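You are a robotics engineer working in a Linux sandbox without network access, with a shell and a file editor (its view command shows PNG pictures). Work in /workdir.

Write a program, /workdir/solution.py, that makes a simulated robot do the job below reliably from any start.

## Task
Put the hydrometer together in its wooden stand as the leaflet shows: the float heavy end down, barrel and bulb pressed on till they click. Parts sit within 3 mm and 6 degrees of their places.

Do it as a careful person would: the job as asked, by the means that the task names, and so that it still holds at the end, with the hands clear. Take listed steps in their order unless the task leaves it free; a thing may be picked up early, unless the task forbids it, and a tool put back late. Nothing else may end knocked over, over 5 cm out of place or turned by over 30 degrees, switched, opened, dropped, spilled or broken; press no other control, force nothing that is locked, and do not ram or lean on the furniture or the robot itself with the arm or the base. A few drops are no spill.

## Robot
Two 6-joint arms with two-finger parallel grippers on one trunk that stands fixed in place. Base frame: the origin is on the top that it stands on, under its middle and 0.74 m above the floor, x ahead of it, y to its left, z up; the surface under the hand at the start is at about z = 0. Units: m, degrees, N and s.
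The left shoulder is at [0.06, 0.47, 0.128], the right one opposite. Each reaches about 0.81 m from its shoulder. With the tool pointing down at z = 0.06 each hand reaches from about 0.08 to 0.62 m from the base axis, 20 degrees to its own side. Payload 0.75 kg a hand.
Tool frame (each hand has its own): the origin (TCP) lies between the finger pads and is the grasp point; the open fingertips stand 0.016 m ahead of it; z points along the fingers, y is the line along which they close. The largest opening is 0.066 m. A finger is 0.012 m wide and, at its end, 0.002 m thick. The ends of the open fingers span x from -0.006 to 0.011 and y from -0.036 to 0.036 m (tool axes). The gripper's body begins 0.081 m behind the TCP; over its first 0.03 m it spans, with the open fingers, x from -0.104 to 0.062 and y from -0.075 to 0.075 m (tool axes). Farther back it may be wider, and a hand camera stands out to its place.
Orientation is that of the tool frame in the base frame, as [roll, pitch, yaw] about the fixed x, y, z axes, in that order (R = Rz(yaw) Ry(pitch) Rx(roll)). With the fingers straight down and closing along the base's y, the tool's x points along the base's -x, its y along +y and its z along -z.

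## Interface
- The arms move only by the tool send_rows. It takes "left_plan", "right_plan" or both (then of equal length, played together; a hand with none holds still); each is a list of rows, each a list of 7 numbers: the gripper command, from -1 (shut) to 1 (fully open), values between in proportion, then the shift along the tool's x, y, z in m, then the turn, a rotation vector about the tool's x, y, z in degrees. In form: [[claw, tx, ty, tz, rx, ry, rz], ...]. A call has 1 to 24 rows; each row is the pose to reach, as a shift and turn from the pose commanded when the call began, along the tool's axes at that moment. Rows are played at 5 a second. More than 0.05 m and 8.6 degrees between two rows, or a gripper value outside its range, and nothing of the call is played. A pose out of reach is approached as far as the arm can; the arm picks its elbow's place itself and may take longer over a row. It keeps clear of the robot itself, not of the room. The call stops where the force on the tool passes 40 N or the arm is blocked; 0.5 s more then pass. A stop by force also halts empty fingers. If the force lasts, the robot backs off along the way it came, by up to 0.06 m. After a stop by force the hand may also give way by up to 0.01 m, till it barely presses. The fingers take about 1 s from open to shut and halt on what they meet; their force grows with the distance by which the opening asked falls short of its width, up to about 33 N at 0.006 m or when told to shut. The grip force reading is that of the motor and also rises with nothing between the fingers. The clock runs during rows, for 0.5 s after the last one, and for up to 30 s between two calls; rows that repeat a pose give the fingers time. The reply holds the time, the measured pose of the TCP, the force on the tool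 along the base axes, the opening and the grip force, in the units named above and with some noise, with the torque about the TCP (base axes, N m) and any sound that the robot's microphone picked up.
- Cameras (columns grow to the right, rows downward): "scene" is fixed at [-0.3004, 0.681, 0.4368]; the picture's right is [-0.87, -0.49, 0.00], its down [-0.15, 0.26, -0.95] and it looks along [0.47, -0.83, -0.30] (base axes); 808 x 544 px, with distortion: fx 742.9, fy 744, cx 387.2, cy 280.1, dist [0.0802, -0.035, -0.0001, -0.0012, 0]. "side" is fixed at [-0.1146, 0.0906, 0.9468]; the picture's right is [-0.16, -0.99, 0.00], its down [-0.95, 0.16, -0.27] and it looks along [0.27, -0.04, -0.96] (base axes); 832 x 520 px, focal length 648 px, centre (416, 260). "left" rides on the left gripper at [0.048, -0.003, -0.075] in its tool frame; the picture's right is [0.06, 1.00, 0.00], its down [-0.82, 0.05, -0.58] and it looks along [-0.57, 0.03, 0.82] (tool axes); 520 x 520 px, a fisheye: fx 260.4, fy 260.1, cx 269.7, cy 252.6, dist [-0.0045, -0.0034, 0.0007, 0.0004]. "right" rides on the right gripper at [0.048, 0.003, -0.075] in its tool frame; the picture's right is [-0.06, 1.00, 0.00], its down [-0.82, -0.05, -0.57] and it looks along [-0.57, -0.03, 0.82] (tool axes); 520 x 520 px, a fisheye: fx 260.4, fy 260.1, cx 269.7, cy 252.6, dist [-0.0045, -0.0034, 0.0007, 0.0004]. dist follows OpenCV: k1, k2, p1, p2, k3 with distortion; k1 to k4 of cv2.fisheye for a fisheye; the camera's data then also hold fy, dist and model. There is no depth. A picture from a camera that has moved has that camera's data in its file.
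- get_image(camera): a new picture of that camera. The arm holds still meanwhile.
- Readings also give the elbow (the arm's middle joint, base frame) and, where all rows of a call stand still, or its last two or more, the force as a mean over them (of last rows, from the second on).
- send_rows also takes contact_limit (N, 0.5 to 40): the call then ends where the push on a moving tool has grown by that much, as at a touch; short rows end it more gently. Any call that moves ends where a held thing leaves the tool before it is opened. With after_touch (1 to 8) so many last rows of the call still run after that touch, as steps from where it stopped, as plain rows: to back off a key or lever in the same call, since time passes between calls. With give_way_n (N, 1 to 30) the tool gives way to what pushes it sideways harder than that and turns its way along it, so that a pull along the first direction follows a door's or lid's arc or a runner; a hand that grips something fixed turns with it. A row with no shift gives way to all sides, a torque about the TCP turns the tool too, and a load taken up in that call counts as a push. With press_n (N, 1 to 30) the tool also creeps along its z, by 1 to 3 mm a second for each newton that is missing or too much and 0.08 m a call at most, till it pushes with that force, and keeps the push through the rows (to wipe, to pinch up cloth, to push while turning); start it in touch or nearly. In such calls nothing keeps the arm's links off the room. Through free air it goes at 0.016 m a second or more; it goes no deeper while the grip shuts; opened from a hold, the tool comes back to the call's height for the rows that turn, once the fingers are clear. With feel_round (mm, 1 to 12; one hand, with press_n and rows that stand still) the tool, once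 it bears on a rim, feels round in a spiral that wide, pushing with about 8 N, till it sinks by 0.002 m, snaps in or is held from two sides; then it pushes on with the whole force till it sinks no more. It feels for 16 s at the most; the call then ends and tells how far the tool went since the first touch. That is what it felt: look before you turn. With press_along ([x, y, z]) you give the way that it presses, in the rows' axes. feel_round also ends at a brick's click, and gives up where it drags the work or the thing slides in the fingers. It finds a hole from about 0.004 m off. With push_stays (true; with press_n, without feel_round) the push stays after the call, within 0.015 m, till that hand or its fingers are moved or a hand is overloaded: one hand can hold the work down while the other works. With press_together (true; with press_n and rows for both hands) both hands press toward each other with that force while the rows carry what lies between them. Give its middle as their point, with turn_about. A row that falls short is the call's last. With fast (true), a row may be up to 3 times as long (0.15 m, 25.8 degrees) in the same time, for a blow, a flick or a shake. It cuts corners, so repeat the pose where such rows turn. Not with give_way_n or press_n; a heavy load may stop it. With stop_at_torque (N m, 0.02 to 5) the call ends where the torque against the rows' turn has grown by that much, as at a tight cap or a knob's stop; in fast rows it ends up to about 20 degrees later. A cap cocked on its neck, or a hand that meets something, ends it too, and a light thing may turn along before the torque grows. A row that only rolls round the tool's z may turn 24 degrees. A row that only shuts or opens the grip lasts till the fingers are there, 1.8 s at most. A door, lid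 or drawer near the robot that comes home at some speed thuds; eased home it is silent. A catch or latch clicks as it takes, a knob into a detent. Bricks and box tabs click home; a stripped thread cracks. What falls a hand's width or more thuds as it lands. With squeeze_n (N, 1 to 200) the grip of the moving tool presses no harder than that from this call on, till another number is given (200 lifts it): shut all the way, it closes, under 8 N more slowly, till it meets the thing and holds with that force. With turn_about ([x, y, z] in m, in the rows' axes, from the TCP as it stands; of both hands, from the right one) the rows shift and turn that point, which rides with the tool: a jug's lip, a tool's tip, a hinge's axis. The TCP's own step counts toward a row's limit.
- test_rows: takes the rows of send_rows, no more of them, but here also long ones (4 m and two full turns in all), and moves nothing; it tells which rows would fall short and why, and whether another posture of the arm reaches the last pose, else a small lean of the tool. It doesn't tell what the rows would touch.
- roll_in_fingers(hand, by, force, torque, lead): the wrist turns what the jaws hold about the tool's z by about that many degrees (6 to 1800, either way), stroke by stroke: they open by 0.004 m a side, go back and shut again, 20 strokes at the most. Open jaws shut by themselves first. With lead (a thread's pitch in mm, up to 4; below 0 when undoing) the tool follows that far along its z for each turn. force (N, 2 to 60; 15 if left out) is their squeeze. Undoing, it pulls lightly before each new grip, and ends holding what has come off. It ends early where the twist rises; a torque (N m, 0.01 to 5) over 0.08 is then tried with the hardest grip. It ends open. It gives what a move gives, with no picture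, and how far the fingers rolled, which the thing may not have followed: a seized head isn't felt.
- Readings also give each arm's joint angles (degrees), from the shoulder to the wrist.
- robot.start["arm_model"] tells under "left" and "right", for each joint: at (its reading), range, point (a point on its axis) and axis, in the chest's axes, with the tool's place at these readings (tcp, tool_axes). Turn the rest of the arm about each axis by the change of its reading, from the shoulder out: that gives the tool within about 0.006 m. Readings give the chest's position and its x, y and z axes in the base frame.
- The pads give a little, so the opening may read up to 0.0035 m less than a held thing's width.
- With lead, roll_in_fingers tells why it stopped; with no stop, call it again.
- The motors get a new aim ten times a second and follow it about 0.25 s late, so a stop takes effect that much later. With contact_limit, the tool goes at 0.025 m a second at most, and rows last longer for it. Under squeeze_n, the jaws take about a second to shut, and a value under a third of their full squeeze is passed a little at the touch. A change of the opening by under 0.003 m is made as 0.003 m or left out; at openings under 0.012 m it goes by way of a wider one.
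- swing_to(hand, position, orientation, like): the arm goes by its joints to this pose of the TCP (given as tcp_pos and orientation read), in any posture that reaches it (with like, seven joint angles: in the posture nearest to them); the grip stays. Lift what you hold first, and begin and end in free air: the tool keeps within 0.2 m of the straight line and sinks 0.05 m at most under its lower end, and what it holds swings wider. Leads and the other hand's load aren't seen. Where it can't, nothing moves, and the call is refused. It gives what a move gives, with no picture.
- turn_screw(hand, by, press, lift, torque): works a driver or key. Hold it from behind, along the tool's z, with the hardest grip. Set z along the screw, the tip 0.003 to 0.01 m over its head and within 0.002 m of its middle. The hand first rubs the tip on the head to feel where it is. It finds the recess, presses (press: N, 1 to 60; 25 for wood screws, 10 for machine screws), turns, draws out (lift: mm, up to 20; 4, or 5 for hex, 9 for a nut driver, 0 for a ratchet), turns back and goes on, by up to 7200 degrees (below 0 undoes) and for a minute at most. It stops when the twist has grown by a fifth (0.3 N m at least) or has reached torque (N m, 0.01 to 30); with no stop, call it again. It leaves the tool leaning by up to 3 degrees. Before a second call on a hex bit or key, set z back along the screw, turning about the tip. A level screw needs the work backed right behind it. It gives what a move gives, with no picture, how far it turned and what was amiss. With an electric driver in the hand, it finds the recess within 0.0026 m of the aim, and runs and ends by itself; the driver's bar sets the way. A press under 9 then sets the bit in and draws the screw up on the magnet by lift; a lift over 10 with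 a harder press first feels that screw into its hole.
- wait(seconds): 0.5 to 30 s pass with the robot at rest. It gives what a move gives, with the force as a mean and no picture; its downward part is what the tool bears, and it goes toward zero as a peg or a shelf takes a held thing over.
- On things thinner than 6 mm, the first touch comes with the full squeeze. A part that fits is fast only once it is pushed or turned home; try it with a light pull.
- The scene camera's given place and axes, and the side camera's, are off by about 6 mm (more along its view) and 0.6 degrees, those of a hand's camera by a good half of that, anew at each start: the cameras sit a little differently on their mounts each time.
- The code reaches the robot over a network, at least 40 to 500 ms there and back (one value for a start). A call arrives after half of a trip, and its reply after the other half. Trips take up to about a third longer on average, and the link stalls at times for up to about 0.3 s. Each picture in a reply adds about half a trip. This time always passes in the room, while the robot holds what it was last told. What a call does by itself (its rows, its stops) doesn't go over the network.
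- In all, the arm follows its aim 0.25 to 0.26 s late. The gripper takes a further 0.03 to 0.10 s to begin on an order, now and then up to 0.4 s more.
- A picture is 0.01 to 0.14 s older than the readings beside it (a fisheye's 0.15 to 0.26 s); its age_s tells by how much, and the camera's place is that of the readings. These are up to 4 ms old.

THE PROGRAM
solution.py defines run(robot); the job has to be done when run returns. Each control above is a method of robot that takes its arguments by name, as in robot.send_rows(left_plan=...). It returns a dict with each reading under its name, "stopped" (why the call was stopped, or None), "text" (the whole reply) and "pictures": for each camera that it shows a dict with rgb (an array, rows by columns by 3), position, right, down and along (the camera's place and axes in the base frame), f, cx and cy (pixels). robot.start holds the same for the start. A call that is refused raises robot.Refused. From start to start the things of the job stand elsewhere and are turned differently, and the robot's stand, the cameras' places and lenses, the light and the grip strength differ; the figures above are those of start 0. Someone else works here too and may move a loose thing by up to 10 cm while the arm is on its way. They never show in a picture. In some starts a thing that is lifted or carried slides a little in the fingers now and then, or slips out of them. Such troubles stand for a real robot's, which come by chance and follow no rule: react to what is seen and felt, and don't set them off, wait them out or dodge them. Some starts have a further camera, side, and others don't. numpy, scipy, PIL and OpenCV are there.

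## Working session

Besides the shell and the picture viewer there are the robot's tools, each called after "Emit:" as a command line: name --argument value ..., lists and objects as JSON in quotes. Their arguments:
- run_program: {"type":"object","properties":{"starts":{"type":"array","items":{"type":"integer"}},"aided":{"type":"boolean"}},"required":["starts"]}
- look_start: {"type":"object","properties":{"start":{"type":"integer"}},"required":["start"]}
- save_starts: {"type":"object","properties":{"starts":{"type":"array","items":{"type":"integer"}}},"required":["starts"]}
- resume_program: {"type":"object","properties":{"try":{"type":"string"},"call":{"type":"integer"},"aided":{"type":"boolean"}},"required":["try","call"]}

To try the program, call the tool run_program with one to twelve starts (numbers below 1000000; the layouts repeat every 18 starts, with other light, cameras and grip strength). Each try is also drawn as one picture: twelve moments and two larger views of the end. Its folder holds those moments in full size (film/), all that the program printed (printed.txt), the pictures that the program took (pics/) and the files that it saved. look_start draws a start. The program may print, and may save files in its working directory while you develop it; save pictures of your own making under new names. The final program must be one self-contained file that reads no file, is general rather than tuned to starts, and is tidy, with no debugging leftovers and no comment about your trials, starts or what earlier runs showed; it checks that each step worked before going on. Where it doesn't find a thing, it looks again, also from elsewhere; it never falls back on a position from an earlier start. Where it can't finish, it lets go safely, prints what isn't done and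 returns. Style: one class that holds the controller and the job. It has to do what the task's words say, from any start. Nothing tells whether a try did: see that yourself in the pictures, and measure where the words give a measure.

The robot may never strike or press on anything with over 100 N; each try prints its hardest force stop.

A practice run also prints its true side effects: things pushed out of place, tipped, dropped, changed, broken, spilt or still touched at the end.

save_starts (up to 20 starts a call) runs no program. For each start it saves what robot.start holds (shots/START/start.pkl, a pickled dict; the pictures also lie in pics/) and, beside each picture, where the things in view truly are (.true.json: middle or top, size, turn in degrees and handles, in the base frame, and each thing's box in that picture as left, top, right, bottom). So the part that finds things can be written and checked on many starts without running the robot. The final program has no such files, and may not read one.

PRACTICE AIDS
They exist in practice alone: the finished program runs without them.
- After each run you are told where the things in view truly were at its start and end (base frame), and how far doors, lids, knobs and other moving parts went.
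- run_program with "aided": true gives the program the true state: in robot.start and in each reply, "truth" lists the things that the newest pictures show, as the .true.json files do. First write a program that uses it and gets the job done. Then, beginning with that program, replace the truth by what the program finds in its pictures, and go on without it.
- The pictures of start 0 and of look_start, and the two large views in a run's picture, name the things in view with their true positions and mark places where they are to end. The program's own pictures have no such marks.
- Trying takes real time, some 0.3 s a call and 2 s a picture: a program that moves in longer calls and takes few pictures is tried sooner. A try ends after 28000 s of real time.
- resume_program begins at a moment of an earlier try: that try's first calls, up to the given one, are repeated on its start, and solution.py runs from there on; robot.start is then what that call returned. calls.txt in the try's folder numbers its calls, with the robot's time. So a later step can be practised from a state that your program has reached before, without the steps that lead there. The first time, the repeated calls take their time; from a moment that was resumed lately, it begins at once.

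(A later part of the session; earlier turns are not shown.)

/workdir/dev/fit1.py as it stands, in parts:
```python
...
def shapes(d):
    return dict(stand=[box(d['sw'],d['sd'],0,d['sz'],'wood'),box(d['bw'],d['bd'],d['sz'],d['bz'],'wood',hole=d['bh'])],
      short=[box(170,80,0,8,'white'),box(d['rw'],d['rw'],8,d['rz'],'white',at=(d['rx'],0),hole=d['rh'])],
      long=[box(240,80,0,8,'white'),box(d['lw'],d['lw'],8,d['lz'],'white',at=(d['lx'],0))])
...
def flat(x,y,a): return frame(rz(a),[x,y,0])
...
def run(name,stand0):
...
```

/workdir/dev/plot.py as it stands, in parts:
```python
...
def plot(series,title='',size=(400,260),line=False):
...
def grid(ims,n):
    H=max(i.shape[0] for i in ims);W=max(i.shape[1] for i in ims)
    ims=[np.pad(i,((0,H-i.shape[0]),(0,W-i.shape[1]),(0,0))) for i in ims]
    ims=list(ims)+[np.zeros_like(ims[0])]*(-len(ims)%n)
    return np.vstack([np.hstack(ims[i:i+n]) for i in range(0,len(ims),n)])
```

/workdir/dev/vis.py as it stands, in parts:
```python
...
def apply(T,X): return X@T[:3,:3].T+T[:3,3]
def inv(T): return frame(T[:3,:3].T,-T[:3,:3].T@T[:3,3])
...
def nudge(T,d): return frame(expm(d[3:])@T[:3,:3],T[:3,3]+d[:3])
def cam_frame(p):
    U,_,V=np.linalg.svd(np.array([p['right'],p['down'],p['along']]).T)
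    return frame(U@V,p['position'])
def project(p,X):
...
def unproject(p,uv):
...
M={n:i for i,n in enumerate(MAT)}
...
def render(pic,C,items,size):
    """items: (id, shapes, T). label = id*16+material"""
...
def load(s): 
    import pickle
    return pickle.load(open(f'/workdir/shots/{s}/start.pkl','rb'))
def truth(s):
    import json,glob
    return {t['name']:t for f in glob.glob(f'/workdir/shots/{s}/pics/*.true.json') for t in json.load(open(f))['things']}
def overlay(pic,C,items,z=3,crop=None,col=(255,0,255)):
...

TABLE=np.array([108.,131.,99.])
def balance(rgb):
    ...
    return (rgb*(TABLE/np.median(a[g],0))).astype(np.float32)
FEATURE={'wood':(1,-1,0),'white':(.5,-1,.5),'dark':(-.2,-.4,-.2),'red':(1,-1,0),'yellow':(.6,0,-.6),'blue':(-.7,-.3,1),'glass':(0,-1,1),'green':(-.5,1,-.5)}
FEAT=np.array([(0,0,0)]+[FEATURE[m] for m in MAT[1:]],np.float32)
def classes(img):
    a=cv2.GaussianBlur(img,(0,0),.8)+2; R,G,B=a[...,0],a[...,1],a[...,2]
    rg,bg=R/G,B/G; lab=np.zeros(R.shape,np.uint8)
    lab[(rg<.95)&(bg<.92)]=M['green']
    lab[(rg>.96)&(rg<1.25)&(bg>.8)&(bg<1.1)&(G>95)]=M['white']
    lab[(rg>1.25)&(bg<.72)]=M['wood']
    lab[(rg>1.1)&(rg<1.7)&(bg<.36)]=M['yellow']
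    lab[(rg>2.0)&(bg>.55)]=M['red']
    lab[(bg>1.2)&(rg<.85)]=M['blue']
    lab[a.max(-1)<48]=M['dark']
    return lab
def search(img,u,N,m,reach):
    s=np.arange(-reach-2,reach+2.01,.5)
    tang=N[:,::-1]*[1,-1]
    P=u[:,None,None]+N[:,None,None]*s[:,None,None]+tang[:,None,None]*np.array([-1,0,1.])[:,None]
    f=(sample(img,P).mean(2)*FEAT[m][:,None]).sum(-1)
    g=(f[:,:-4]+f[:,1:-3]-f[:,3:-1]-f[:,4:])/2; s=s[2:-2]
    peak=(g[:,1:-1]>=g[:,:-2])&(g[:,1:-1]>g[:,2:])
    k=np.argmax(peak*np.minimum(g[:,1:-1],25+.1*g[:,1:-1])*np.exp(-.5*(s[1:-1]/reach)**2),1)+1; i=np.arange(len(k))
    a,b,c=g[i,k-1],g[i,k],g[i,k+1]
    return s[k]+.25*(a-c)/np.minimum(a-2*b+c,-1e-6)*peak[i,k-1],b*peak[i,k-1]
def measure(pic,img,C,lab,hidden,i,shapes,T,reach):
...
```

View /workdir/v/a.png

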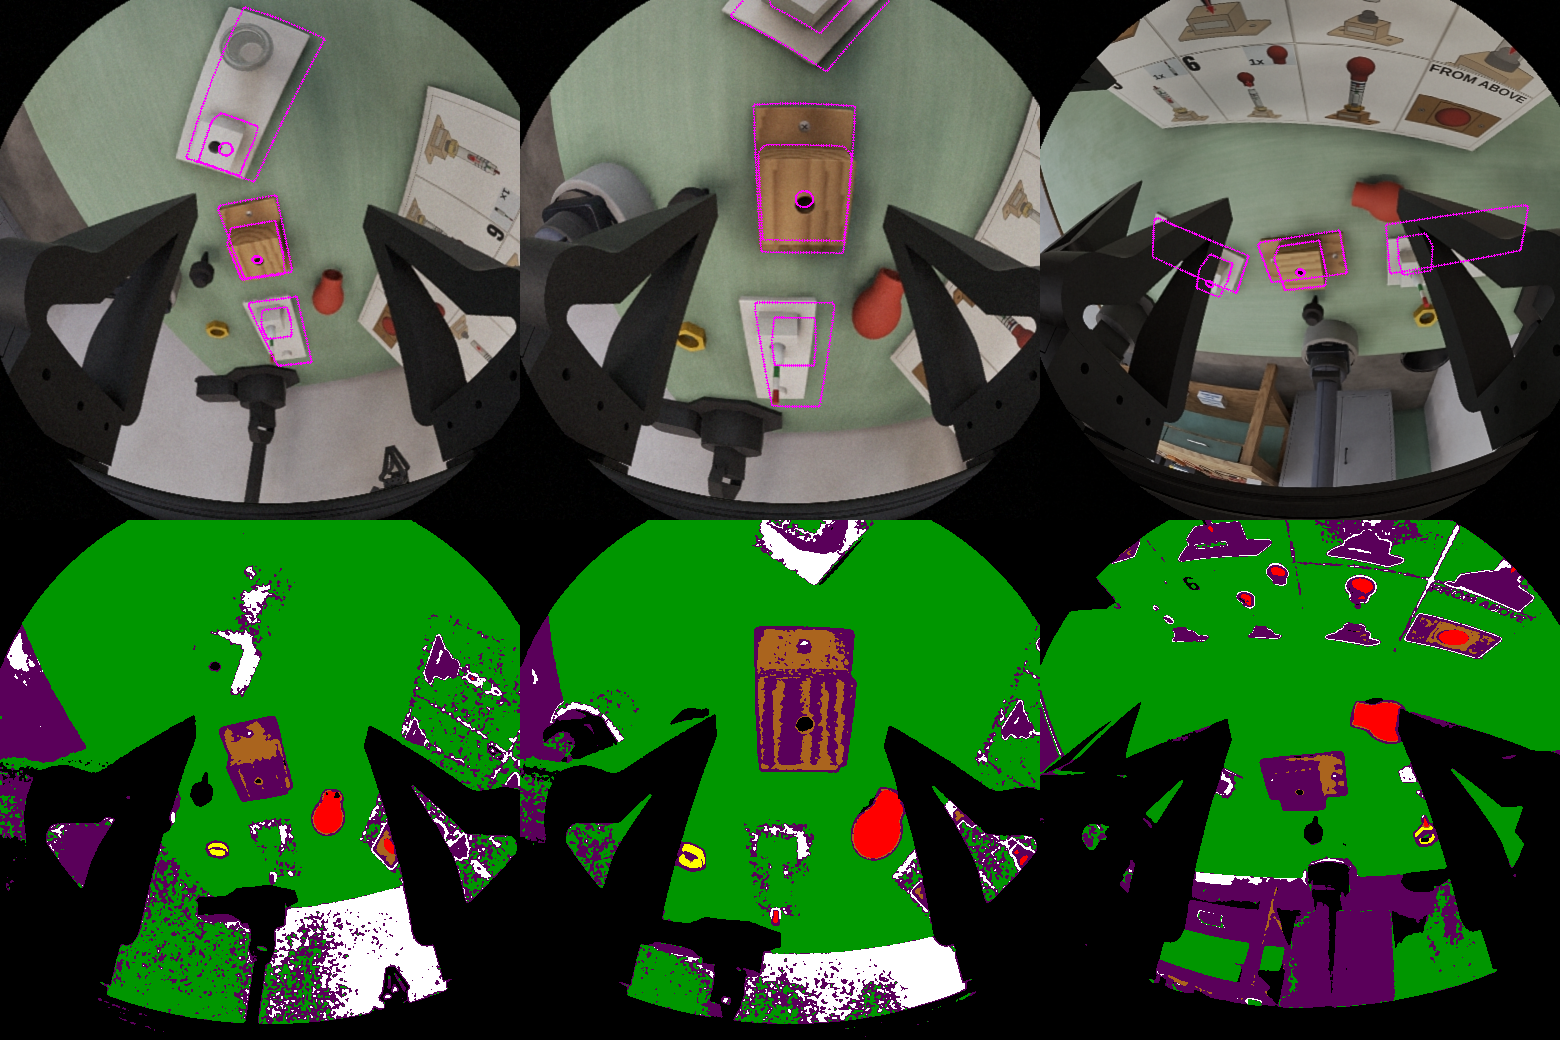

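```bash
cd /workdir/dev; cat > col.py <<'E'
from vis import *
from plot import *
S={k:[] for k in ('white','red','yellow','dark','table','wood')}
tabs=[]
for s in list(range(36)):
    d=load(s); th=truth(s)
    for c in ('side','scene'):
        p=d['pictures'][c]; C=cam_frame(p); a=cv2.blur(p['rgb'],(3,3)).astype(float)+1
        def at(X,r=0):
            u=np.round(project(p,apply(inv(C),np.array(X)))).astype(int)
            if not(8<u[0]<a.shape[1]-8 and 8<u[1]<a.shape[0]-8): return None
            return a[u[1]-r:u[1]+r+1,u[0]-r:u[0]+r+1].reshape(-1,3)
        tb=[at([x,y,0]) for x in np.arange(.05,.3,.02) for y in np.arange(-.3,.3,.02)]; tb=np.concatenate([t for t in tb if t is not None])
        k=np.log(tb[:,1]**2/tb[:,0]/tb[:,2]); tb=tb[(k>np.percentile(k,50))&(k<np.percentile(k,90))]; t=np.median(tb,0); tabs.append(t)
        S['table']+=list(tb[::10]/t)
        for m,n,dz in (('white','long drying rack',-.012),('red','red rubber bulb',0),('dark','rubber nozzle',.012),('yellow','yellow collar',0)):
            v=at(np.array(th[n]['centre'])+[0,0,dz],7 if m=='yellow' else 1)
            if v is None: continue
            if m=='yellow': v=v[np.argsort(v[:,2]-v[:,0])[:30:6]]
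            S[m]+=list(v[::2]/t)
        if s%18==0: S['wood']+=list(at([.17,.04,.04],3)[::2]/t)
tabs=np.array(tabs);print(np.percentile(tabs,[0,50,100],axis=0),np.percentile(np.log(tabs[:,[0,2]]/tabs[:,[1]]),[0,50,100],axis=0))
L={k:np.log(np.array(v)) for k,v in S.items()}
cv2.imwrite('/workdir/v/a.png',grid([plot([(v[:,0]-v[:,1],v[:,2]-v[:,1]) for v in L.values()],'R/G vs B/G',size=(750,600)),plot([(v[:,0]-v[:,1],v[:,1]) for v in L.values()],'R/G vs G',size=(750,600))],2))
E
python3 col.py
```

```text
[[ 84.   90.   74. ]
 [103.  109.5  89. ]
 [127.  142.  115.5]] [[-0.20701417 -0.2845125 ]
 [-0.07657178 -0.21473124]
 [ 0.04652002 -0.13469351]]
```

View /workdir/v/a.png

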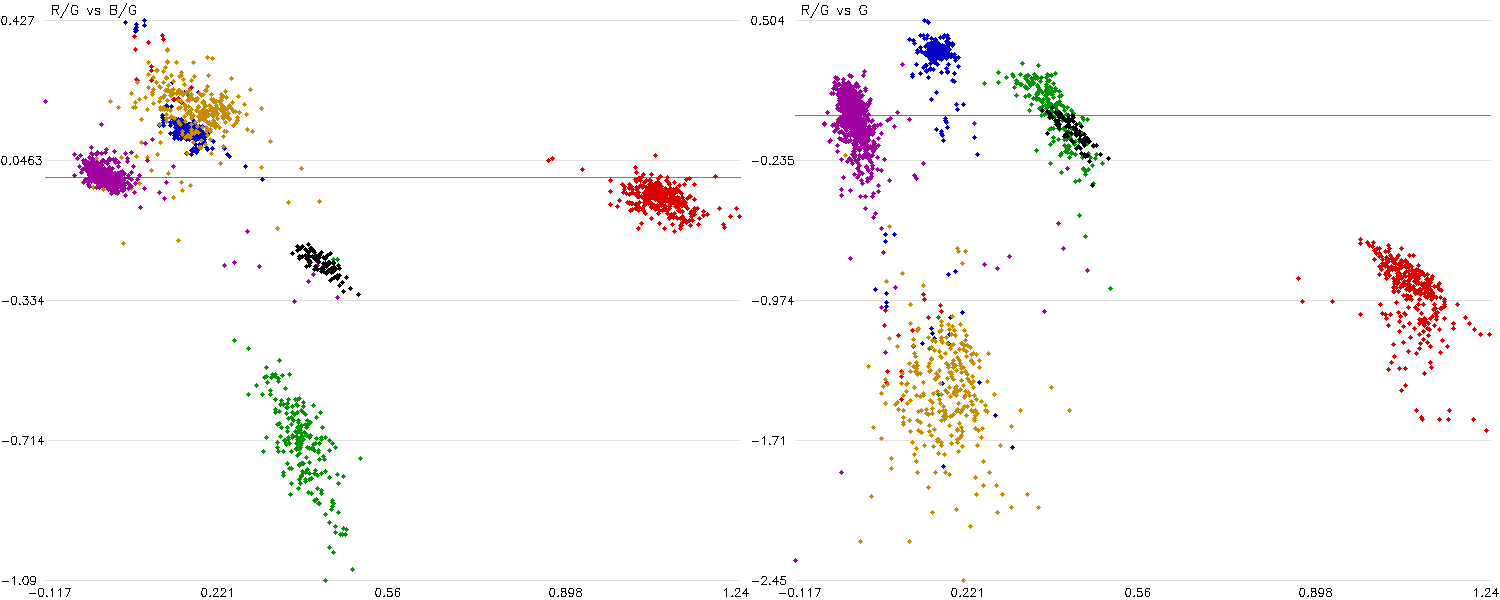

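```bash
cd /workdir/dev; python3 - <<'E'
s=open('vis.py').read()
a=s.index('TABLE=np'); b=s.index('FEATURE=')
s=s[:a]+'''TABLE=np.array([103.,120.,106.])
def table_colour(rgb):
    a=cv2.blur(rgb,(7,7))[::4,::4].reshape(-1,3).astype(float)
    a=a[a.min(1)>45]; L=np.log(a); u,v=L[:,0]-L[:,1],L[:,2]-L[:,1]
    k=np.where((np.abs(u+.08)<.22)&(np.abs(v+.2)<.2),-u-v,-1)
    top=np.percentile(k,97)
    return np.median(a[k>top-.1],0)
def balance(rgb): return (rgb*(TABLE/table_colour(rgb))).astype(np.float32)
'''+s[b:]
a=s.index('def classes'); b=s.index('def search')
s=s[:a]+'''def classes(img):
    a=cv2.GaussianBlur(img,(0,0),.9)+1; L=np.log(a); u,v=L[...,0]-L[...,1],L[...,2]-L[...,1]
    lab=np.zeros(u.shape,np.uint8)
    lab[(u+v<-.14)&(u<-.04)&(v>-.3)]=M['green']
    lab[(u+v>=-.14)&(u>-.09)&(u<.12)&(v<.1)&(a[...,1]>85)]=M['white']
    lab[(u>.14)&(v<-.22)]=M['wood']
    lab[(u>.05)&(v<-.4-.7*u)]=M['yellow']
    lab[(u>.55)&(v>-.4)]=M['red']
    lab[(v>.15)&(u<-.1)]=M['blue']
    lab[a.max(-1)<52]=M['dark']
    return lab
'''+s[b:]
open('vis.py','w').write(s)
E
cat > fit2.py <<'E'
from fit1 import *
np.set_printoptions(precision=2,suppress=True,linewidth=200)
names=['stand','short','long']
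def jac_pose(p,C,Xw,N):
    Xc=apply(inv(C),Xw); u=project(p,Xc)
    g=np.stack([((project(p,Xc+e)-u)*N).sum(1)/1e-5 for e in np.eye(3)*1e-5],1)@C[:3,:3].T
    return u,g
def refine(v,it,reaches=(10,6,4,3,2,2)):
    p=v['pic']; C=v['C']
    for reach in reaches:
        lab=render(p,C,it,v['hid'].shape)
        ms=[(measure(p,v['img'],C,lab,v['hid'],i,s,T,reach),T) for i,s,T in it]
        ms=[(m,T) for m,T in ms if m]
        Xw=np.concatenate([apply(T,m.X) for m,T in ms]);U=np.concatenate([m.u for m,T in ms]);N=np.concatenate([m.N for m,T in ms]);w=np.concatenate([m.w for m,T in ms])
        for k in range(4):
            u,g=jac_pose(p,C,Xw,N); r=((u-U)*N).sum(1); J=-np.c_[g,np.cross(Xw-C[:3,3],g)]
            W=w/(1+(r/(reach*.25))**2)
            H=J.T@(J*W[:,None])
            C=nudge(C,-np.linalg.solve(H+np.diag([1e5]*3+[1e3]*3),J.T@(W*r)))
    v['C']=C; v['rms']=np.median(np.abs(r)); v['cov']=np.linalg.inv(H)*.25; v['n']=W.sum()
if __name__=='__main__':
  d=dict(d0); runs=[]
  import os
  if os.path.exists('/tmp/runs.pkl'): runs=pickle.load(open('/tmp/runs.pkl','rb'))
  else:
    q=load(6)['pictures']['side'];C=cam_frame(q)
    def on(uv,z):
        r=C[:3,:3]@unproject(q,uv); return C[:3,3]+r*(z-C[2,3])/r[2]
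    c=on((449,229),.04); e=on((490,226),.008)-on((418,207),.008); print(c,e)
    runs=[run('008_start0',[.1685,.026,np.radians(-91)]),run('008_start6',[c[0],c[1],np.arctan2(e[1],e[0])])]
    pickle.dump(runs,open('/tmp/runs.pkl','wb'))
  runs[1]=([v for v in runs[1][0] if v['cam']!='right'],runs[1][1])
  for rnd in range(4):
    S=shapes(d); obs=[]
    for ri,(P,B) in enumerate(runs):
        it=[(i+1,S[n],flat(*B[n])) for i,n in enumerate(names)]
        for v in P: refine(v,it,(10,6,4,3,2,2) if rnd==0 else (3,2))
        print(np.array([v['rms'] for v in P]))
    # linearised joint step over dims and body poses, cameras eliminated
    keys=list(d); n=len(keys)+18; H=np.eye(n)*1e-3; b=np.zeros(n)
    for ri,(P,B) in enumerate(runs):
        it=[(i+1,S[n_],flat(*B[n_])) for i,n_ in enumerate(names)]
        for v in P:
            if v['rms']>.45: continue
            p,C=v['pic'],v['C']; lab=render(p,C,it,v['hid'].shape); rows=[]
            for i,s,T in it:
                m=measure(p,v['img'],C,lab,v['hid'],i,s,T,2)
                if not m or not len(m.X): continue
                Xw=apply(T,m.X); u,g=jac_pose(p,C,Xw,m.N); r=((u-m.u)*m.N).sum(1)
                A=np.zeros((len(r),n)); o=len(keys)+ri*9+(i-1)*3
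                A[:,o:o+2]=g[:,:2]/1000; A[:,o+2]=np.cross(Xw-T[:3,3],g)[:,2]/100
                from scipy.spatial import cKDTree
                V0=np.concatenate([x.V.reshape(-1,3) for x in s]); dist,idx=cKDTree(V0).query(m.X,2); wt=1/(dist+1e-6); wt/=wt.sum(1,keepdims=True)
                for k,key in enumerate(keys):
                    V1=np.concatenate([x.V.reshape(-1,3) for x in shapes({**d,key:d[key]+1})[names[i-1]]]) if (key,i,rnd) not in globals().setdefault('cache',{}) else cache[key,i,rnd]
                    cache[key,i,rnd]=V1
                    A[:,k]=((((V1-V0)[idx]*wt[...,None]).sum(1)@T[:3,:3].T)*g).sum(1)
                rows.append(np.c_[-g,-np.cross(Xw-C[:3,3],g),A,r]*np.sqrt(m.w/(1+(r/.5)**2))[:,None])
            Z=np.concatenate(rows); G=Z.T@Z; G=G[6:,6:]-G[6:,:6]@np.linalg.solve(G[:6,:6],G[:6,6:])
            H+=G[:-1,:-1]; b+=G[:-1,-1]
        for k in range(3,9): H[len(keys)+ri*9+k,len(keys)+ri*9+k]+=1
    x=-np.linalg.solve(H,b)
    for k,key in enumerate(keys): d[key]+=x[k]
    for ri,(P,B) in enumerate(runs):
        for i,n_ in enumerate(names): B[n_]=B[n_]+x[len(keys)+ri*9+i*3:][:3]/[1000,1000,100]
        print({k:v*[1000,1000,57.3] for k,v in B.items()})
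    print({k:round(float(v),2) for k,v in d.items()})
  pickle.dump((runs,d),open('/tmp/fit2.pkl','wb'))
  P,B=runs[0]; S=shapes(d); it=[(i+1,S[n],flat(*B[n])) for i,n in enumerate(names)]
  cv2.imwrite('/workdir/v/a.png',grid([overlay(P[i]['pic'],P[i]['C'],it,z=2)[:900,200:900] for i in (3,24)],3))
E
time python3 fit2.py
```

```text
[ 0.13 -0.03  0.04] [ 0.   -0.12  0.  ]
[0.33 0.44 0.47 0.55 0.52 0.82 0.84 0.77 0.36 0.43 0.42 0.94 0.4  0.84 0.75 0.55 0.37 0.67 0.79 0.7  1.05 0.83 0.61 0.46 0.88 0.49 0.75 0.75 0.69 0.89 0.35 0.27 0.38 0.98 0.19 0.77 0.83 0.81 0.49
 0.82 0.55 0.24 0.76 0.63 0.8  0.72 0.86 0.36 0.76 0.29]
[0.48 0.43 0.46 0.54 0.5  0.57 0.33 0.41 0.49 0.58 0.54 0.44 0.47 0.47 0.52 0.52 0.53 0.43 0.51 0.53 0.47 0.62 0.56 0.46 0.53 0.66]
{'short': array([ 203.02,  203.41, -125.99]), 'long': array([ 159.98, -220.41,  -90.07]), 'stand': array([169.32,  24.08, -91.41])}
{'short': array([ 84.93, 216.15, -90.17]), 'long': array([ 194.06, -306.15,  -74.94]), 'stand': array([129.5 , -28.26, -89.17])}
{'sw': 119.89, 'sd': 70.31, 'sz': 7.27, 'bw': 60.17, 'bd': 57.85, 'bz': 40.63, 'bh': 5.59, 'rx': 45.17, 'rw': 40.09, 'rz': 48.38, 'rh': 5.73, 'lx': -80.52, 'lw': 43.0, 'lz': 38.49}
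[0.3  0.43 0.45 0.49 0.53 0.63 0.67 0.53 0.39 0.47 0.38 0.66 0.41 0.58 0.62 0.5  0.36 0.62 0.63 0.55 0.79 0.57 0.48 0.45 0.94 0.41 0.66 0.88 0.84 0.89 0.35 0.25 0.33 0.84 0.23 0.67 0.67 0.79 0.46
 0.79 0.49 0.24 0.71 0.46 0.61 0.5  0.77 0.24 0.91 0.45]
[0.3  0.36 0.35 0.48 0.34 0.37 0.26 0.27 0.4  0.39 0.42 0.38 0.38 0.36 0.39 0.41 0.39 0.36 0.41 0.35 0.42 0.46 0.4  0.39 0.43 0.47]
{'short': array([ 203.05,  203.52, -125.94]), 'long': array([ 159.95, -220.52,  -90.07]), 'stand': array([171.55,  21.93, -91.25])}
{'short': array([ 84.77, 216.78, -90.35]), 'long': array([ 194.23, -306.78,  -74.86]), 'stand': array([129.62, -29.65, -89.82])}
{'sw': 120.13, 'sd': 69.94, 'sz': 6.75, 'bw': 60.26, 'bd': 59.91, 'bz': 41.76, 'bh': 5.58, 'rx': 45.2, 'rw': 40.83, 'rz': 45.79, 'rh': 5.7, 'lx': -78.46, 'lw': 44.56, 'lz': 37.71}
[0.44 0.35 0.43 0.43 0.42 0.49 0.47 0.43 0.35 0.38 0.39 0.49 0.34 0.59 0.52 0.45 0.35 0.43 0.49 0.38 0.62 0.45 0.3  0.4  0.77 0.39 0.76 0.82 0.76 0.68 0.33 0.18 0.3  0.54 0.32 0.61 0.48 0.83 0.23
 0.67 0.51 0.23 0.5  0.54 0.42 0.45 0.76 0.28 0.67 0.53]
[0.26 0.2  0.27 0.38 0.29 0.23 0.32 0.21 0.27 0.29 0.24 0.31 0.26 0.35 0.36 0.29 0.26 0.27 0.27 0.27 0.29 0.27 0.3  0.28 0.28 0.23]
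{'short': array([ 203.08,  203.75, -125.96]), 'long': array([ 159.92, -220.74,  -90.04]), 'stand': array([173.45,  20.92, -91.25])}
{'short': array([ 84.69, 217.18, -90.39]), 'long': array([ 194.31, -307.17,  -74.83]), 'stand': array([129.64, -30.09, -89.97])}
{'sw': 120.23, 'sd': 69.84, 'sz': 6.51, 'bw': 60.36, 'bd': 60.49, 'bz': 42.48, 'bh': 5.63, 'rx': 45.06, 'rw': 41.14, 'rz': 44.33, 'rh': 5.75, 'lx': -78.48, 'lw': 44.61, 'lz': 37.56}
[0.48 0.29 0.33 0.41 0.33 0.47 0.45 0.38 0.31 0.29 0.32 0.48 0.28 0.45 0.46 0.39 0.29 0.35 0.41 0.37 0.54 0.4  0.33 0.45 0.64 0.36 0.69 0.71 0.68 0.61 0.25 0.18 0.26 0.56 0.44 0.58 0.48 0.36 0.24
 0.59 0.31 0.25 0.49 0.46 0.45 0.45 0.72 0.41 0.4  0.25]
[0.19 0.2  0.2  0.25 0.23 0.19 0.23 0.2  0.2  0.24 0.19 0.22 0.25 0.25 0.27 0.2  0.22 0.24 0.18 0.21 0.23 0.2  0.25 0.22 0.22 0.21]
{'short': array([ 203.09,  203.94, -126.01]), 'long': array([ 159.9 , -220.94,  -90.01]), 'stand': array([175.66,  20.41, -90.96])}
{'short': array([ 84.64, 217.38, -90.41]), 'long': array([ 194.36, -307.37,  -74.81]), 'stand': array([129.63, -30.25, -89.99])}
{'sw': 120.34, 'sd': 69.91, 'sz': 6.29, 'bw': 60.37, 'bd': 60.74, 'bz': 42.7, 'bh': 5.7, 'rx': 45.03, 'rw': 41.29, 'rz': 43.65, 'rh': 5.79, 'lx': -78.35, 'lw': 44.74, 'lz': 37.31}
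real	0m57.913s
user	0m58.389s
sys	0m1.944s
```

View /workdir/v/a.png

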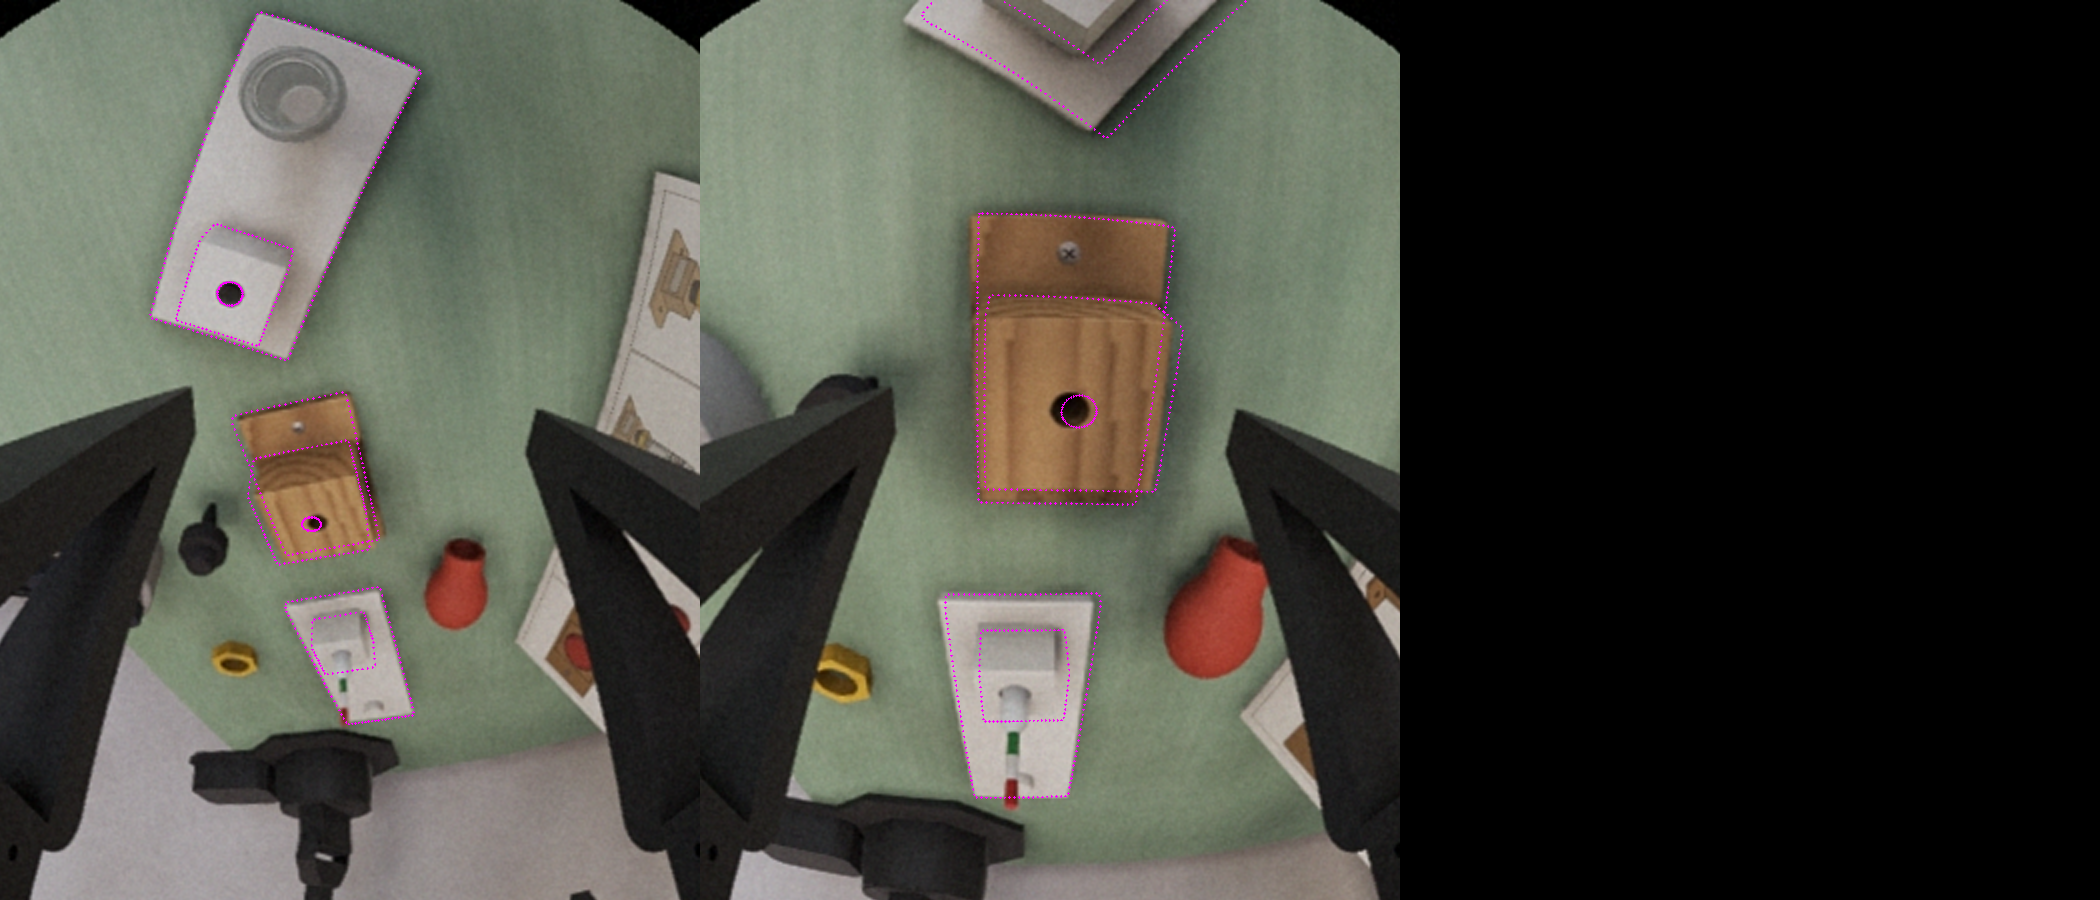

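```bash
cd /workdir; ls; ls dev runs; wc -l dev/*.py; cat solution.py
```

```text
dev
pics
runs
shots
solution.py
start0
v
dev:
__pycache__
basic.py
col.py
fit1.py
fit2.py
kin.py
plot.py
vis.py

runs:
003_start0
004_start0
004_start2
005_start0
006_start0
007_start0
008_start0
008_start6
009_start0
010_start0
   42 dev/basic.py
   24 dev/col.py
   46 dev/fit1.py
   70 dev/fit2.py
   44 dev/kin.py
   23 dev/plot.py
  161 dev/vis.py
  410 total
import sys; sys.path.insert(0,'/workdir/dev')
from basic import *
def run(robot):
    b=Basic(robot)
    park={h:ik(h,np.array([.36,.45*SIDE[h],.27]),rz(-.1*SIDE[h])@D,b.qc[h]) for h in SIDE}
    b.go(park)
    for h in SIDE:
        s=SIDE[h]
        b.to(h,[.22,.17*s,.25],rz(-1.*s)@D)
        def test(P):
            p0,R0=b.cmd[h]
            rows=[[1.,*map(float,R0.T@(np.array(p)-p0)),*map(float,Ro.from_matrix(R0.T@R).as_rotvec(degrees=True))] for p,R in P]
            return robot.test_rows(**{h+'_plan':rows})['text'].replace('\n',' | ')
        for a in (74,76,77,78,80,82,84,86,88,90,93,96,100,105,110,120):
            q=b.qc[h].copy(); q[0]=-s*np.radians(a)
            print(h,a,test([fk(h,q)]))
        for a in (82,90,100):
            q=b.qc[h].copy(); q[0]=-s*np.radians(a); p,R=fk(h,q)
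            try:
                r=robot.swing_to(hand=h,position=p.tolist(),orientation=Ro.from_matrix(R).as_euler('xyz',degrees=True).tolist())
                print(a,r['stopped'],r[h+'_joint angles'],r['text'][-200:])
                b.cmd[h]=(p,R);b.qc[h]=q
            except robot.Refused as e: print(a,'refused',e)
        p,R=fk(h,park[h])
        r=robot.swing_to(hand=h,position=p.tolist(),orientation=Ro.from_matrix(R).as_euler('xyz',degrees=True).tolist())
        b.cmd[h]=(p,R);b.qc[h]=park[h]
        print(r['time'],r[h+'_tcp_pos'],r[h+'_orientation'],p)
```

```bash
cd /workdir/dev; cat kin.py basic.py plot.py
```

```text
import numpy as np
from scipy.spatial.transform import Rotation as Ro
SIDE={'left':1,'right':-1}
L1,A1,L2,L3=np.hypot(.3,.06),np.arctan2(.06,.3),.3,.1997
def rx(a): c,s=np.cos(a),np.sin(a); return np.array([[1,0,0],[0,c,-s],[0,s,c]])
def ry(a): c,s=np.cos(a),np.sin(a); return np.array([[c,0,s],[0,1,0],[-s,0,c]])
def rz(a): c,s=np.cos(a),np.sin(a); return np.array([[c,-s,0],[s,c,0],[0,0,1]])
def sh(h): return np.array([.06,.47*SIDE[h],.128])
def fk(h,q):
    R=rz(q[0])@ry(q[1]); e=sh(h)+R@[.06,0,.3]
    R=R@ry(q[2]); w=e+R[:,2]*L2
    R=R@rz(q[3])@ry(q[4])@rz(q[5])
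    return w+R[:,2]*L3,R
def ik(h,p,R,like=None):
    w=p-R[:,2]*L3-sh(h)
    q0=np.arctan2(w[1],w[0]); d=np.linalg.norm(w)
    c=(d*d-L1*L1-L2*L2)/(2*L1*L2)
    if abs(c)>1: return None
    b=np.arccos(c)
    a=np.arctan2(np.hypot(w[0],w[1]),w[2])-np.arctan2(L2*np.sin(b),L1+L2*c)
    q1=a-A1; q2=b+A1
    M=(rz(q0)@ry(q1+q2)).T@R
    q4=np.arccos(np.clip(M[2,2],-1,1)); q3=np.arctan2(M[1,2],M[0,2]); q5=np.arctan2(M[2,1],-M[2,0])
    q=np.array([q0,q1,q2,q3,q4,q5])
    if like is not None:
        alt=q+[0,0,0,np.pi,-2*q4,np.pi]
        c=[like+(x-like+np.pi)%(2*np.pi)-np.pi for x in (q,alt)]
        q=min(c,key=lambda x:np.abs(x-like).sum())
    return q
def pose(r,h):
    return np.array(r[h+'_tcp_pos']), Ro.from_euler('xyz',r[h+'_orientation'],degrees=True).as_matrix()
def jread(r,h):
    a=np.radians(r[h+'_joint angles'])[[0,1,3,4,5,6]]; s=-SIDE[h]
    return a*[s,1,1,s,1,s]
L1,A1,L2,L3=np.hypot(.3,.05955),np.arctan2(.05955,.3),.3,.1998
def frames(h,q):
    R0=rz(q[0]); R1=R0@ry(q[1]); s=sh(h); e=s+R1@[.05955,0,.3]
    R2=R1@ry(q[2]); w=e+R2[:,2]*L2
    R3=R2@rz(q[3]); R4=R3@ry(q[4]); R=R4@rz(q[5])
    return np.array([s,s,e,w,w,w]),np.array([R0[:,2],R0[:,1],R0[:,1],R2[:,2],R3[:,1],R[:,2]]),w+R[:,2]*L3,R
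def fk(h,q): return frames(h,q)[2:]
def jac(h,q):
    o,a,p,R=frames(h,q)
    return np.vstack([np.cross(a,p-o).T,a.T])
from kin import *
import time,pickle
D=np.diag([-1.,1,-1])
class Basic:
    def __init__(s,robot):
        s.robot=robot; s.r=r=robot.start
        s.cmd={h:pose(r,h) for h in SIDE}
        s.qc={h:jread(r,h) for h in SIDE}
        s.claw={h:1. for h in SIDE}
        s.log=[];s.pics=[]
    def play(s,P,**kw):
        a={}
        for h in P:
            p0,R0=s.cmd[h]; rows=[]
            for q in P[h]:
                p,R=fk(h,q)
                rows.append([s.claw[h],*map(float,R0.T@(p-p0)),*map(float,Ro.from_matrix(R0.T@R).as_rotvec(degrees=True))])
            a[h+'_plan']=rows
            s.cmd[h]=(p,R); s.qc[h]=q
        r=s.r=s.robot.send_rows(**a,**kw)
        ex=[(k,v) for k,v in r.items() if not k.startswith(('left_','right_','chest','text','truth','pictures','stopped','time','left joints','right joints'))]
        if r['stopped'] or ex: print(r['time'],r['stopped'],ex)
        if r['stopped']:
            for h in P:
                s.cmd[h]=pose(r,h); s.qc[h]=ik(h,*s.cmd[h],jread(r,h))
        s.log.append((dict(s.qc),r))
        return r
    def go(s,T,hold=0,step=.03,**kw):
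        n=1
        for h in T:
            Q=[fk(h,s.qc[h]+(T[h]-s.qc[h])*k/20) for k in range(21)]
            for (p,R),(p0,R0) in zip(Q,Q[1:]):
                n=max(n,int(np.ceil(20*np.linalg.norm(p-p0)/step)),int(np.ceil(20*Ro.from_matrix(R0.T@R).magnitude()/np.radians(7.5))))
        P={h:[s.qc[h]+(T[h]-s.qc[h])*k/n for k in range(1,n+1)]+[T[h]]*hold for h in T}
        for i in range(0,n+hold,24): r=s.play({h:P[h][i:i+24] for h in P},**kw)
        return r
    def to(s,h,p,R,**kw): return s.go({h:ik(h,np.array(p,float),R,s.qc[h])},**kw)
    def pic(s,c,tag=''):
        r=s.robot.get_image(camera=c)
        s.pics.append(dict(cam=c,tag=tag,pic=r['pictures'][c],r={k:v for k,v in s.r.items() if k!='pictures'},truth=r.get('truth'),qc=dict(s.qc)))
    def save(s):
        pickle.dump(s.log,open('log.pkl','wb')); pickle.dump(s.pics,open('pics.pkl','wb'))
import cv2,numpy as np
COL=[(200,0,0),(0,0,220),(0,150,0),(0,140,200),(160,0,160),(0,0,0)]
def plot(series,title='',size=(400,260),line=False):
    W,H=size; im=np.full((H,W,3),255,np.uint8)
    X=np.concatenate([np.asarray(s[0],float) for s in series]);Y=np.concatenate([np.asarray(s[1],float) for s in series])
    x0,x1,y0,y1=X.min(),X.max()+1e-9,Y.min(),Y.max()+1e-9
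    f=lambda x,y:(int(45+(x-x0)/(x1-x0)*(W-55)),int(H-20-(y-y0)/(y1-y0)*(H-40)))
    for v in np.linspace(y0,y1,5):
        cv2.line(im,f(x0,v),f(x1,v),(225,225,225)); cv2.putText(im,'%.3g'%v,(0,f(x0,v)[1]+4),0,.38,(0,0,0))
    for v in np.linspace(x0,x1,5): cv2.putText(im,'%.3g'%v,(f(v,y0)[0]-18,H-4),0,.38,(0,0,0))
    if y0<0<y1: cv2.line(im,f(x0,0),f(x1,0),(120,120,120))
    for i,(xs,ys) in enumerate(series):
        P=[f(x,y) for x,y in zip(xs,ys)]
        for p in P: cv2.circle(im,p,2,COL[i%6],-1)
        if line:
            for a,b in zip(P,P[1:]): cv2.line(im,a,b,COL[i%6])
    cv2.putText(im,title,(50,14),0,.45,(0,0,0))
    return im
def grid(ims,n):
    H=max(i.shape[0] for i in ims);W=max(i.shape[1] for i in ims)
    ims=[np.pad(i,((0,H-i.shape[0]),(0,W-i.shape[1]),(0,0))) for i in ims]
    ims=list(ims)+[np.zeros_like(ims[0])]*(-len(ims)%n)
    return np.vstack([np.hstack(ims[i:i+n]) for i in range(0,len(ims),n)])
```

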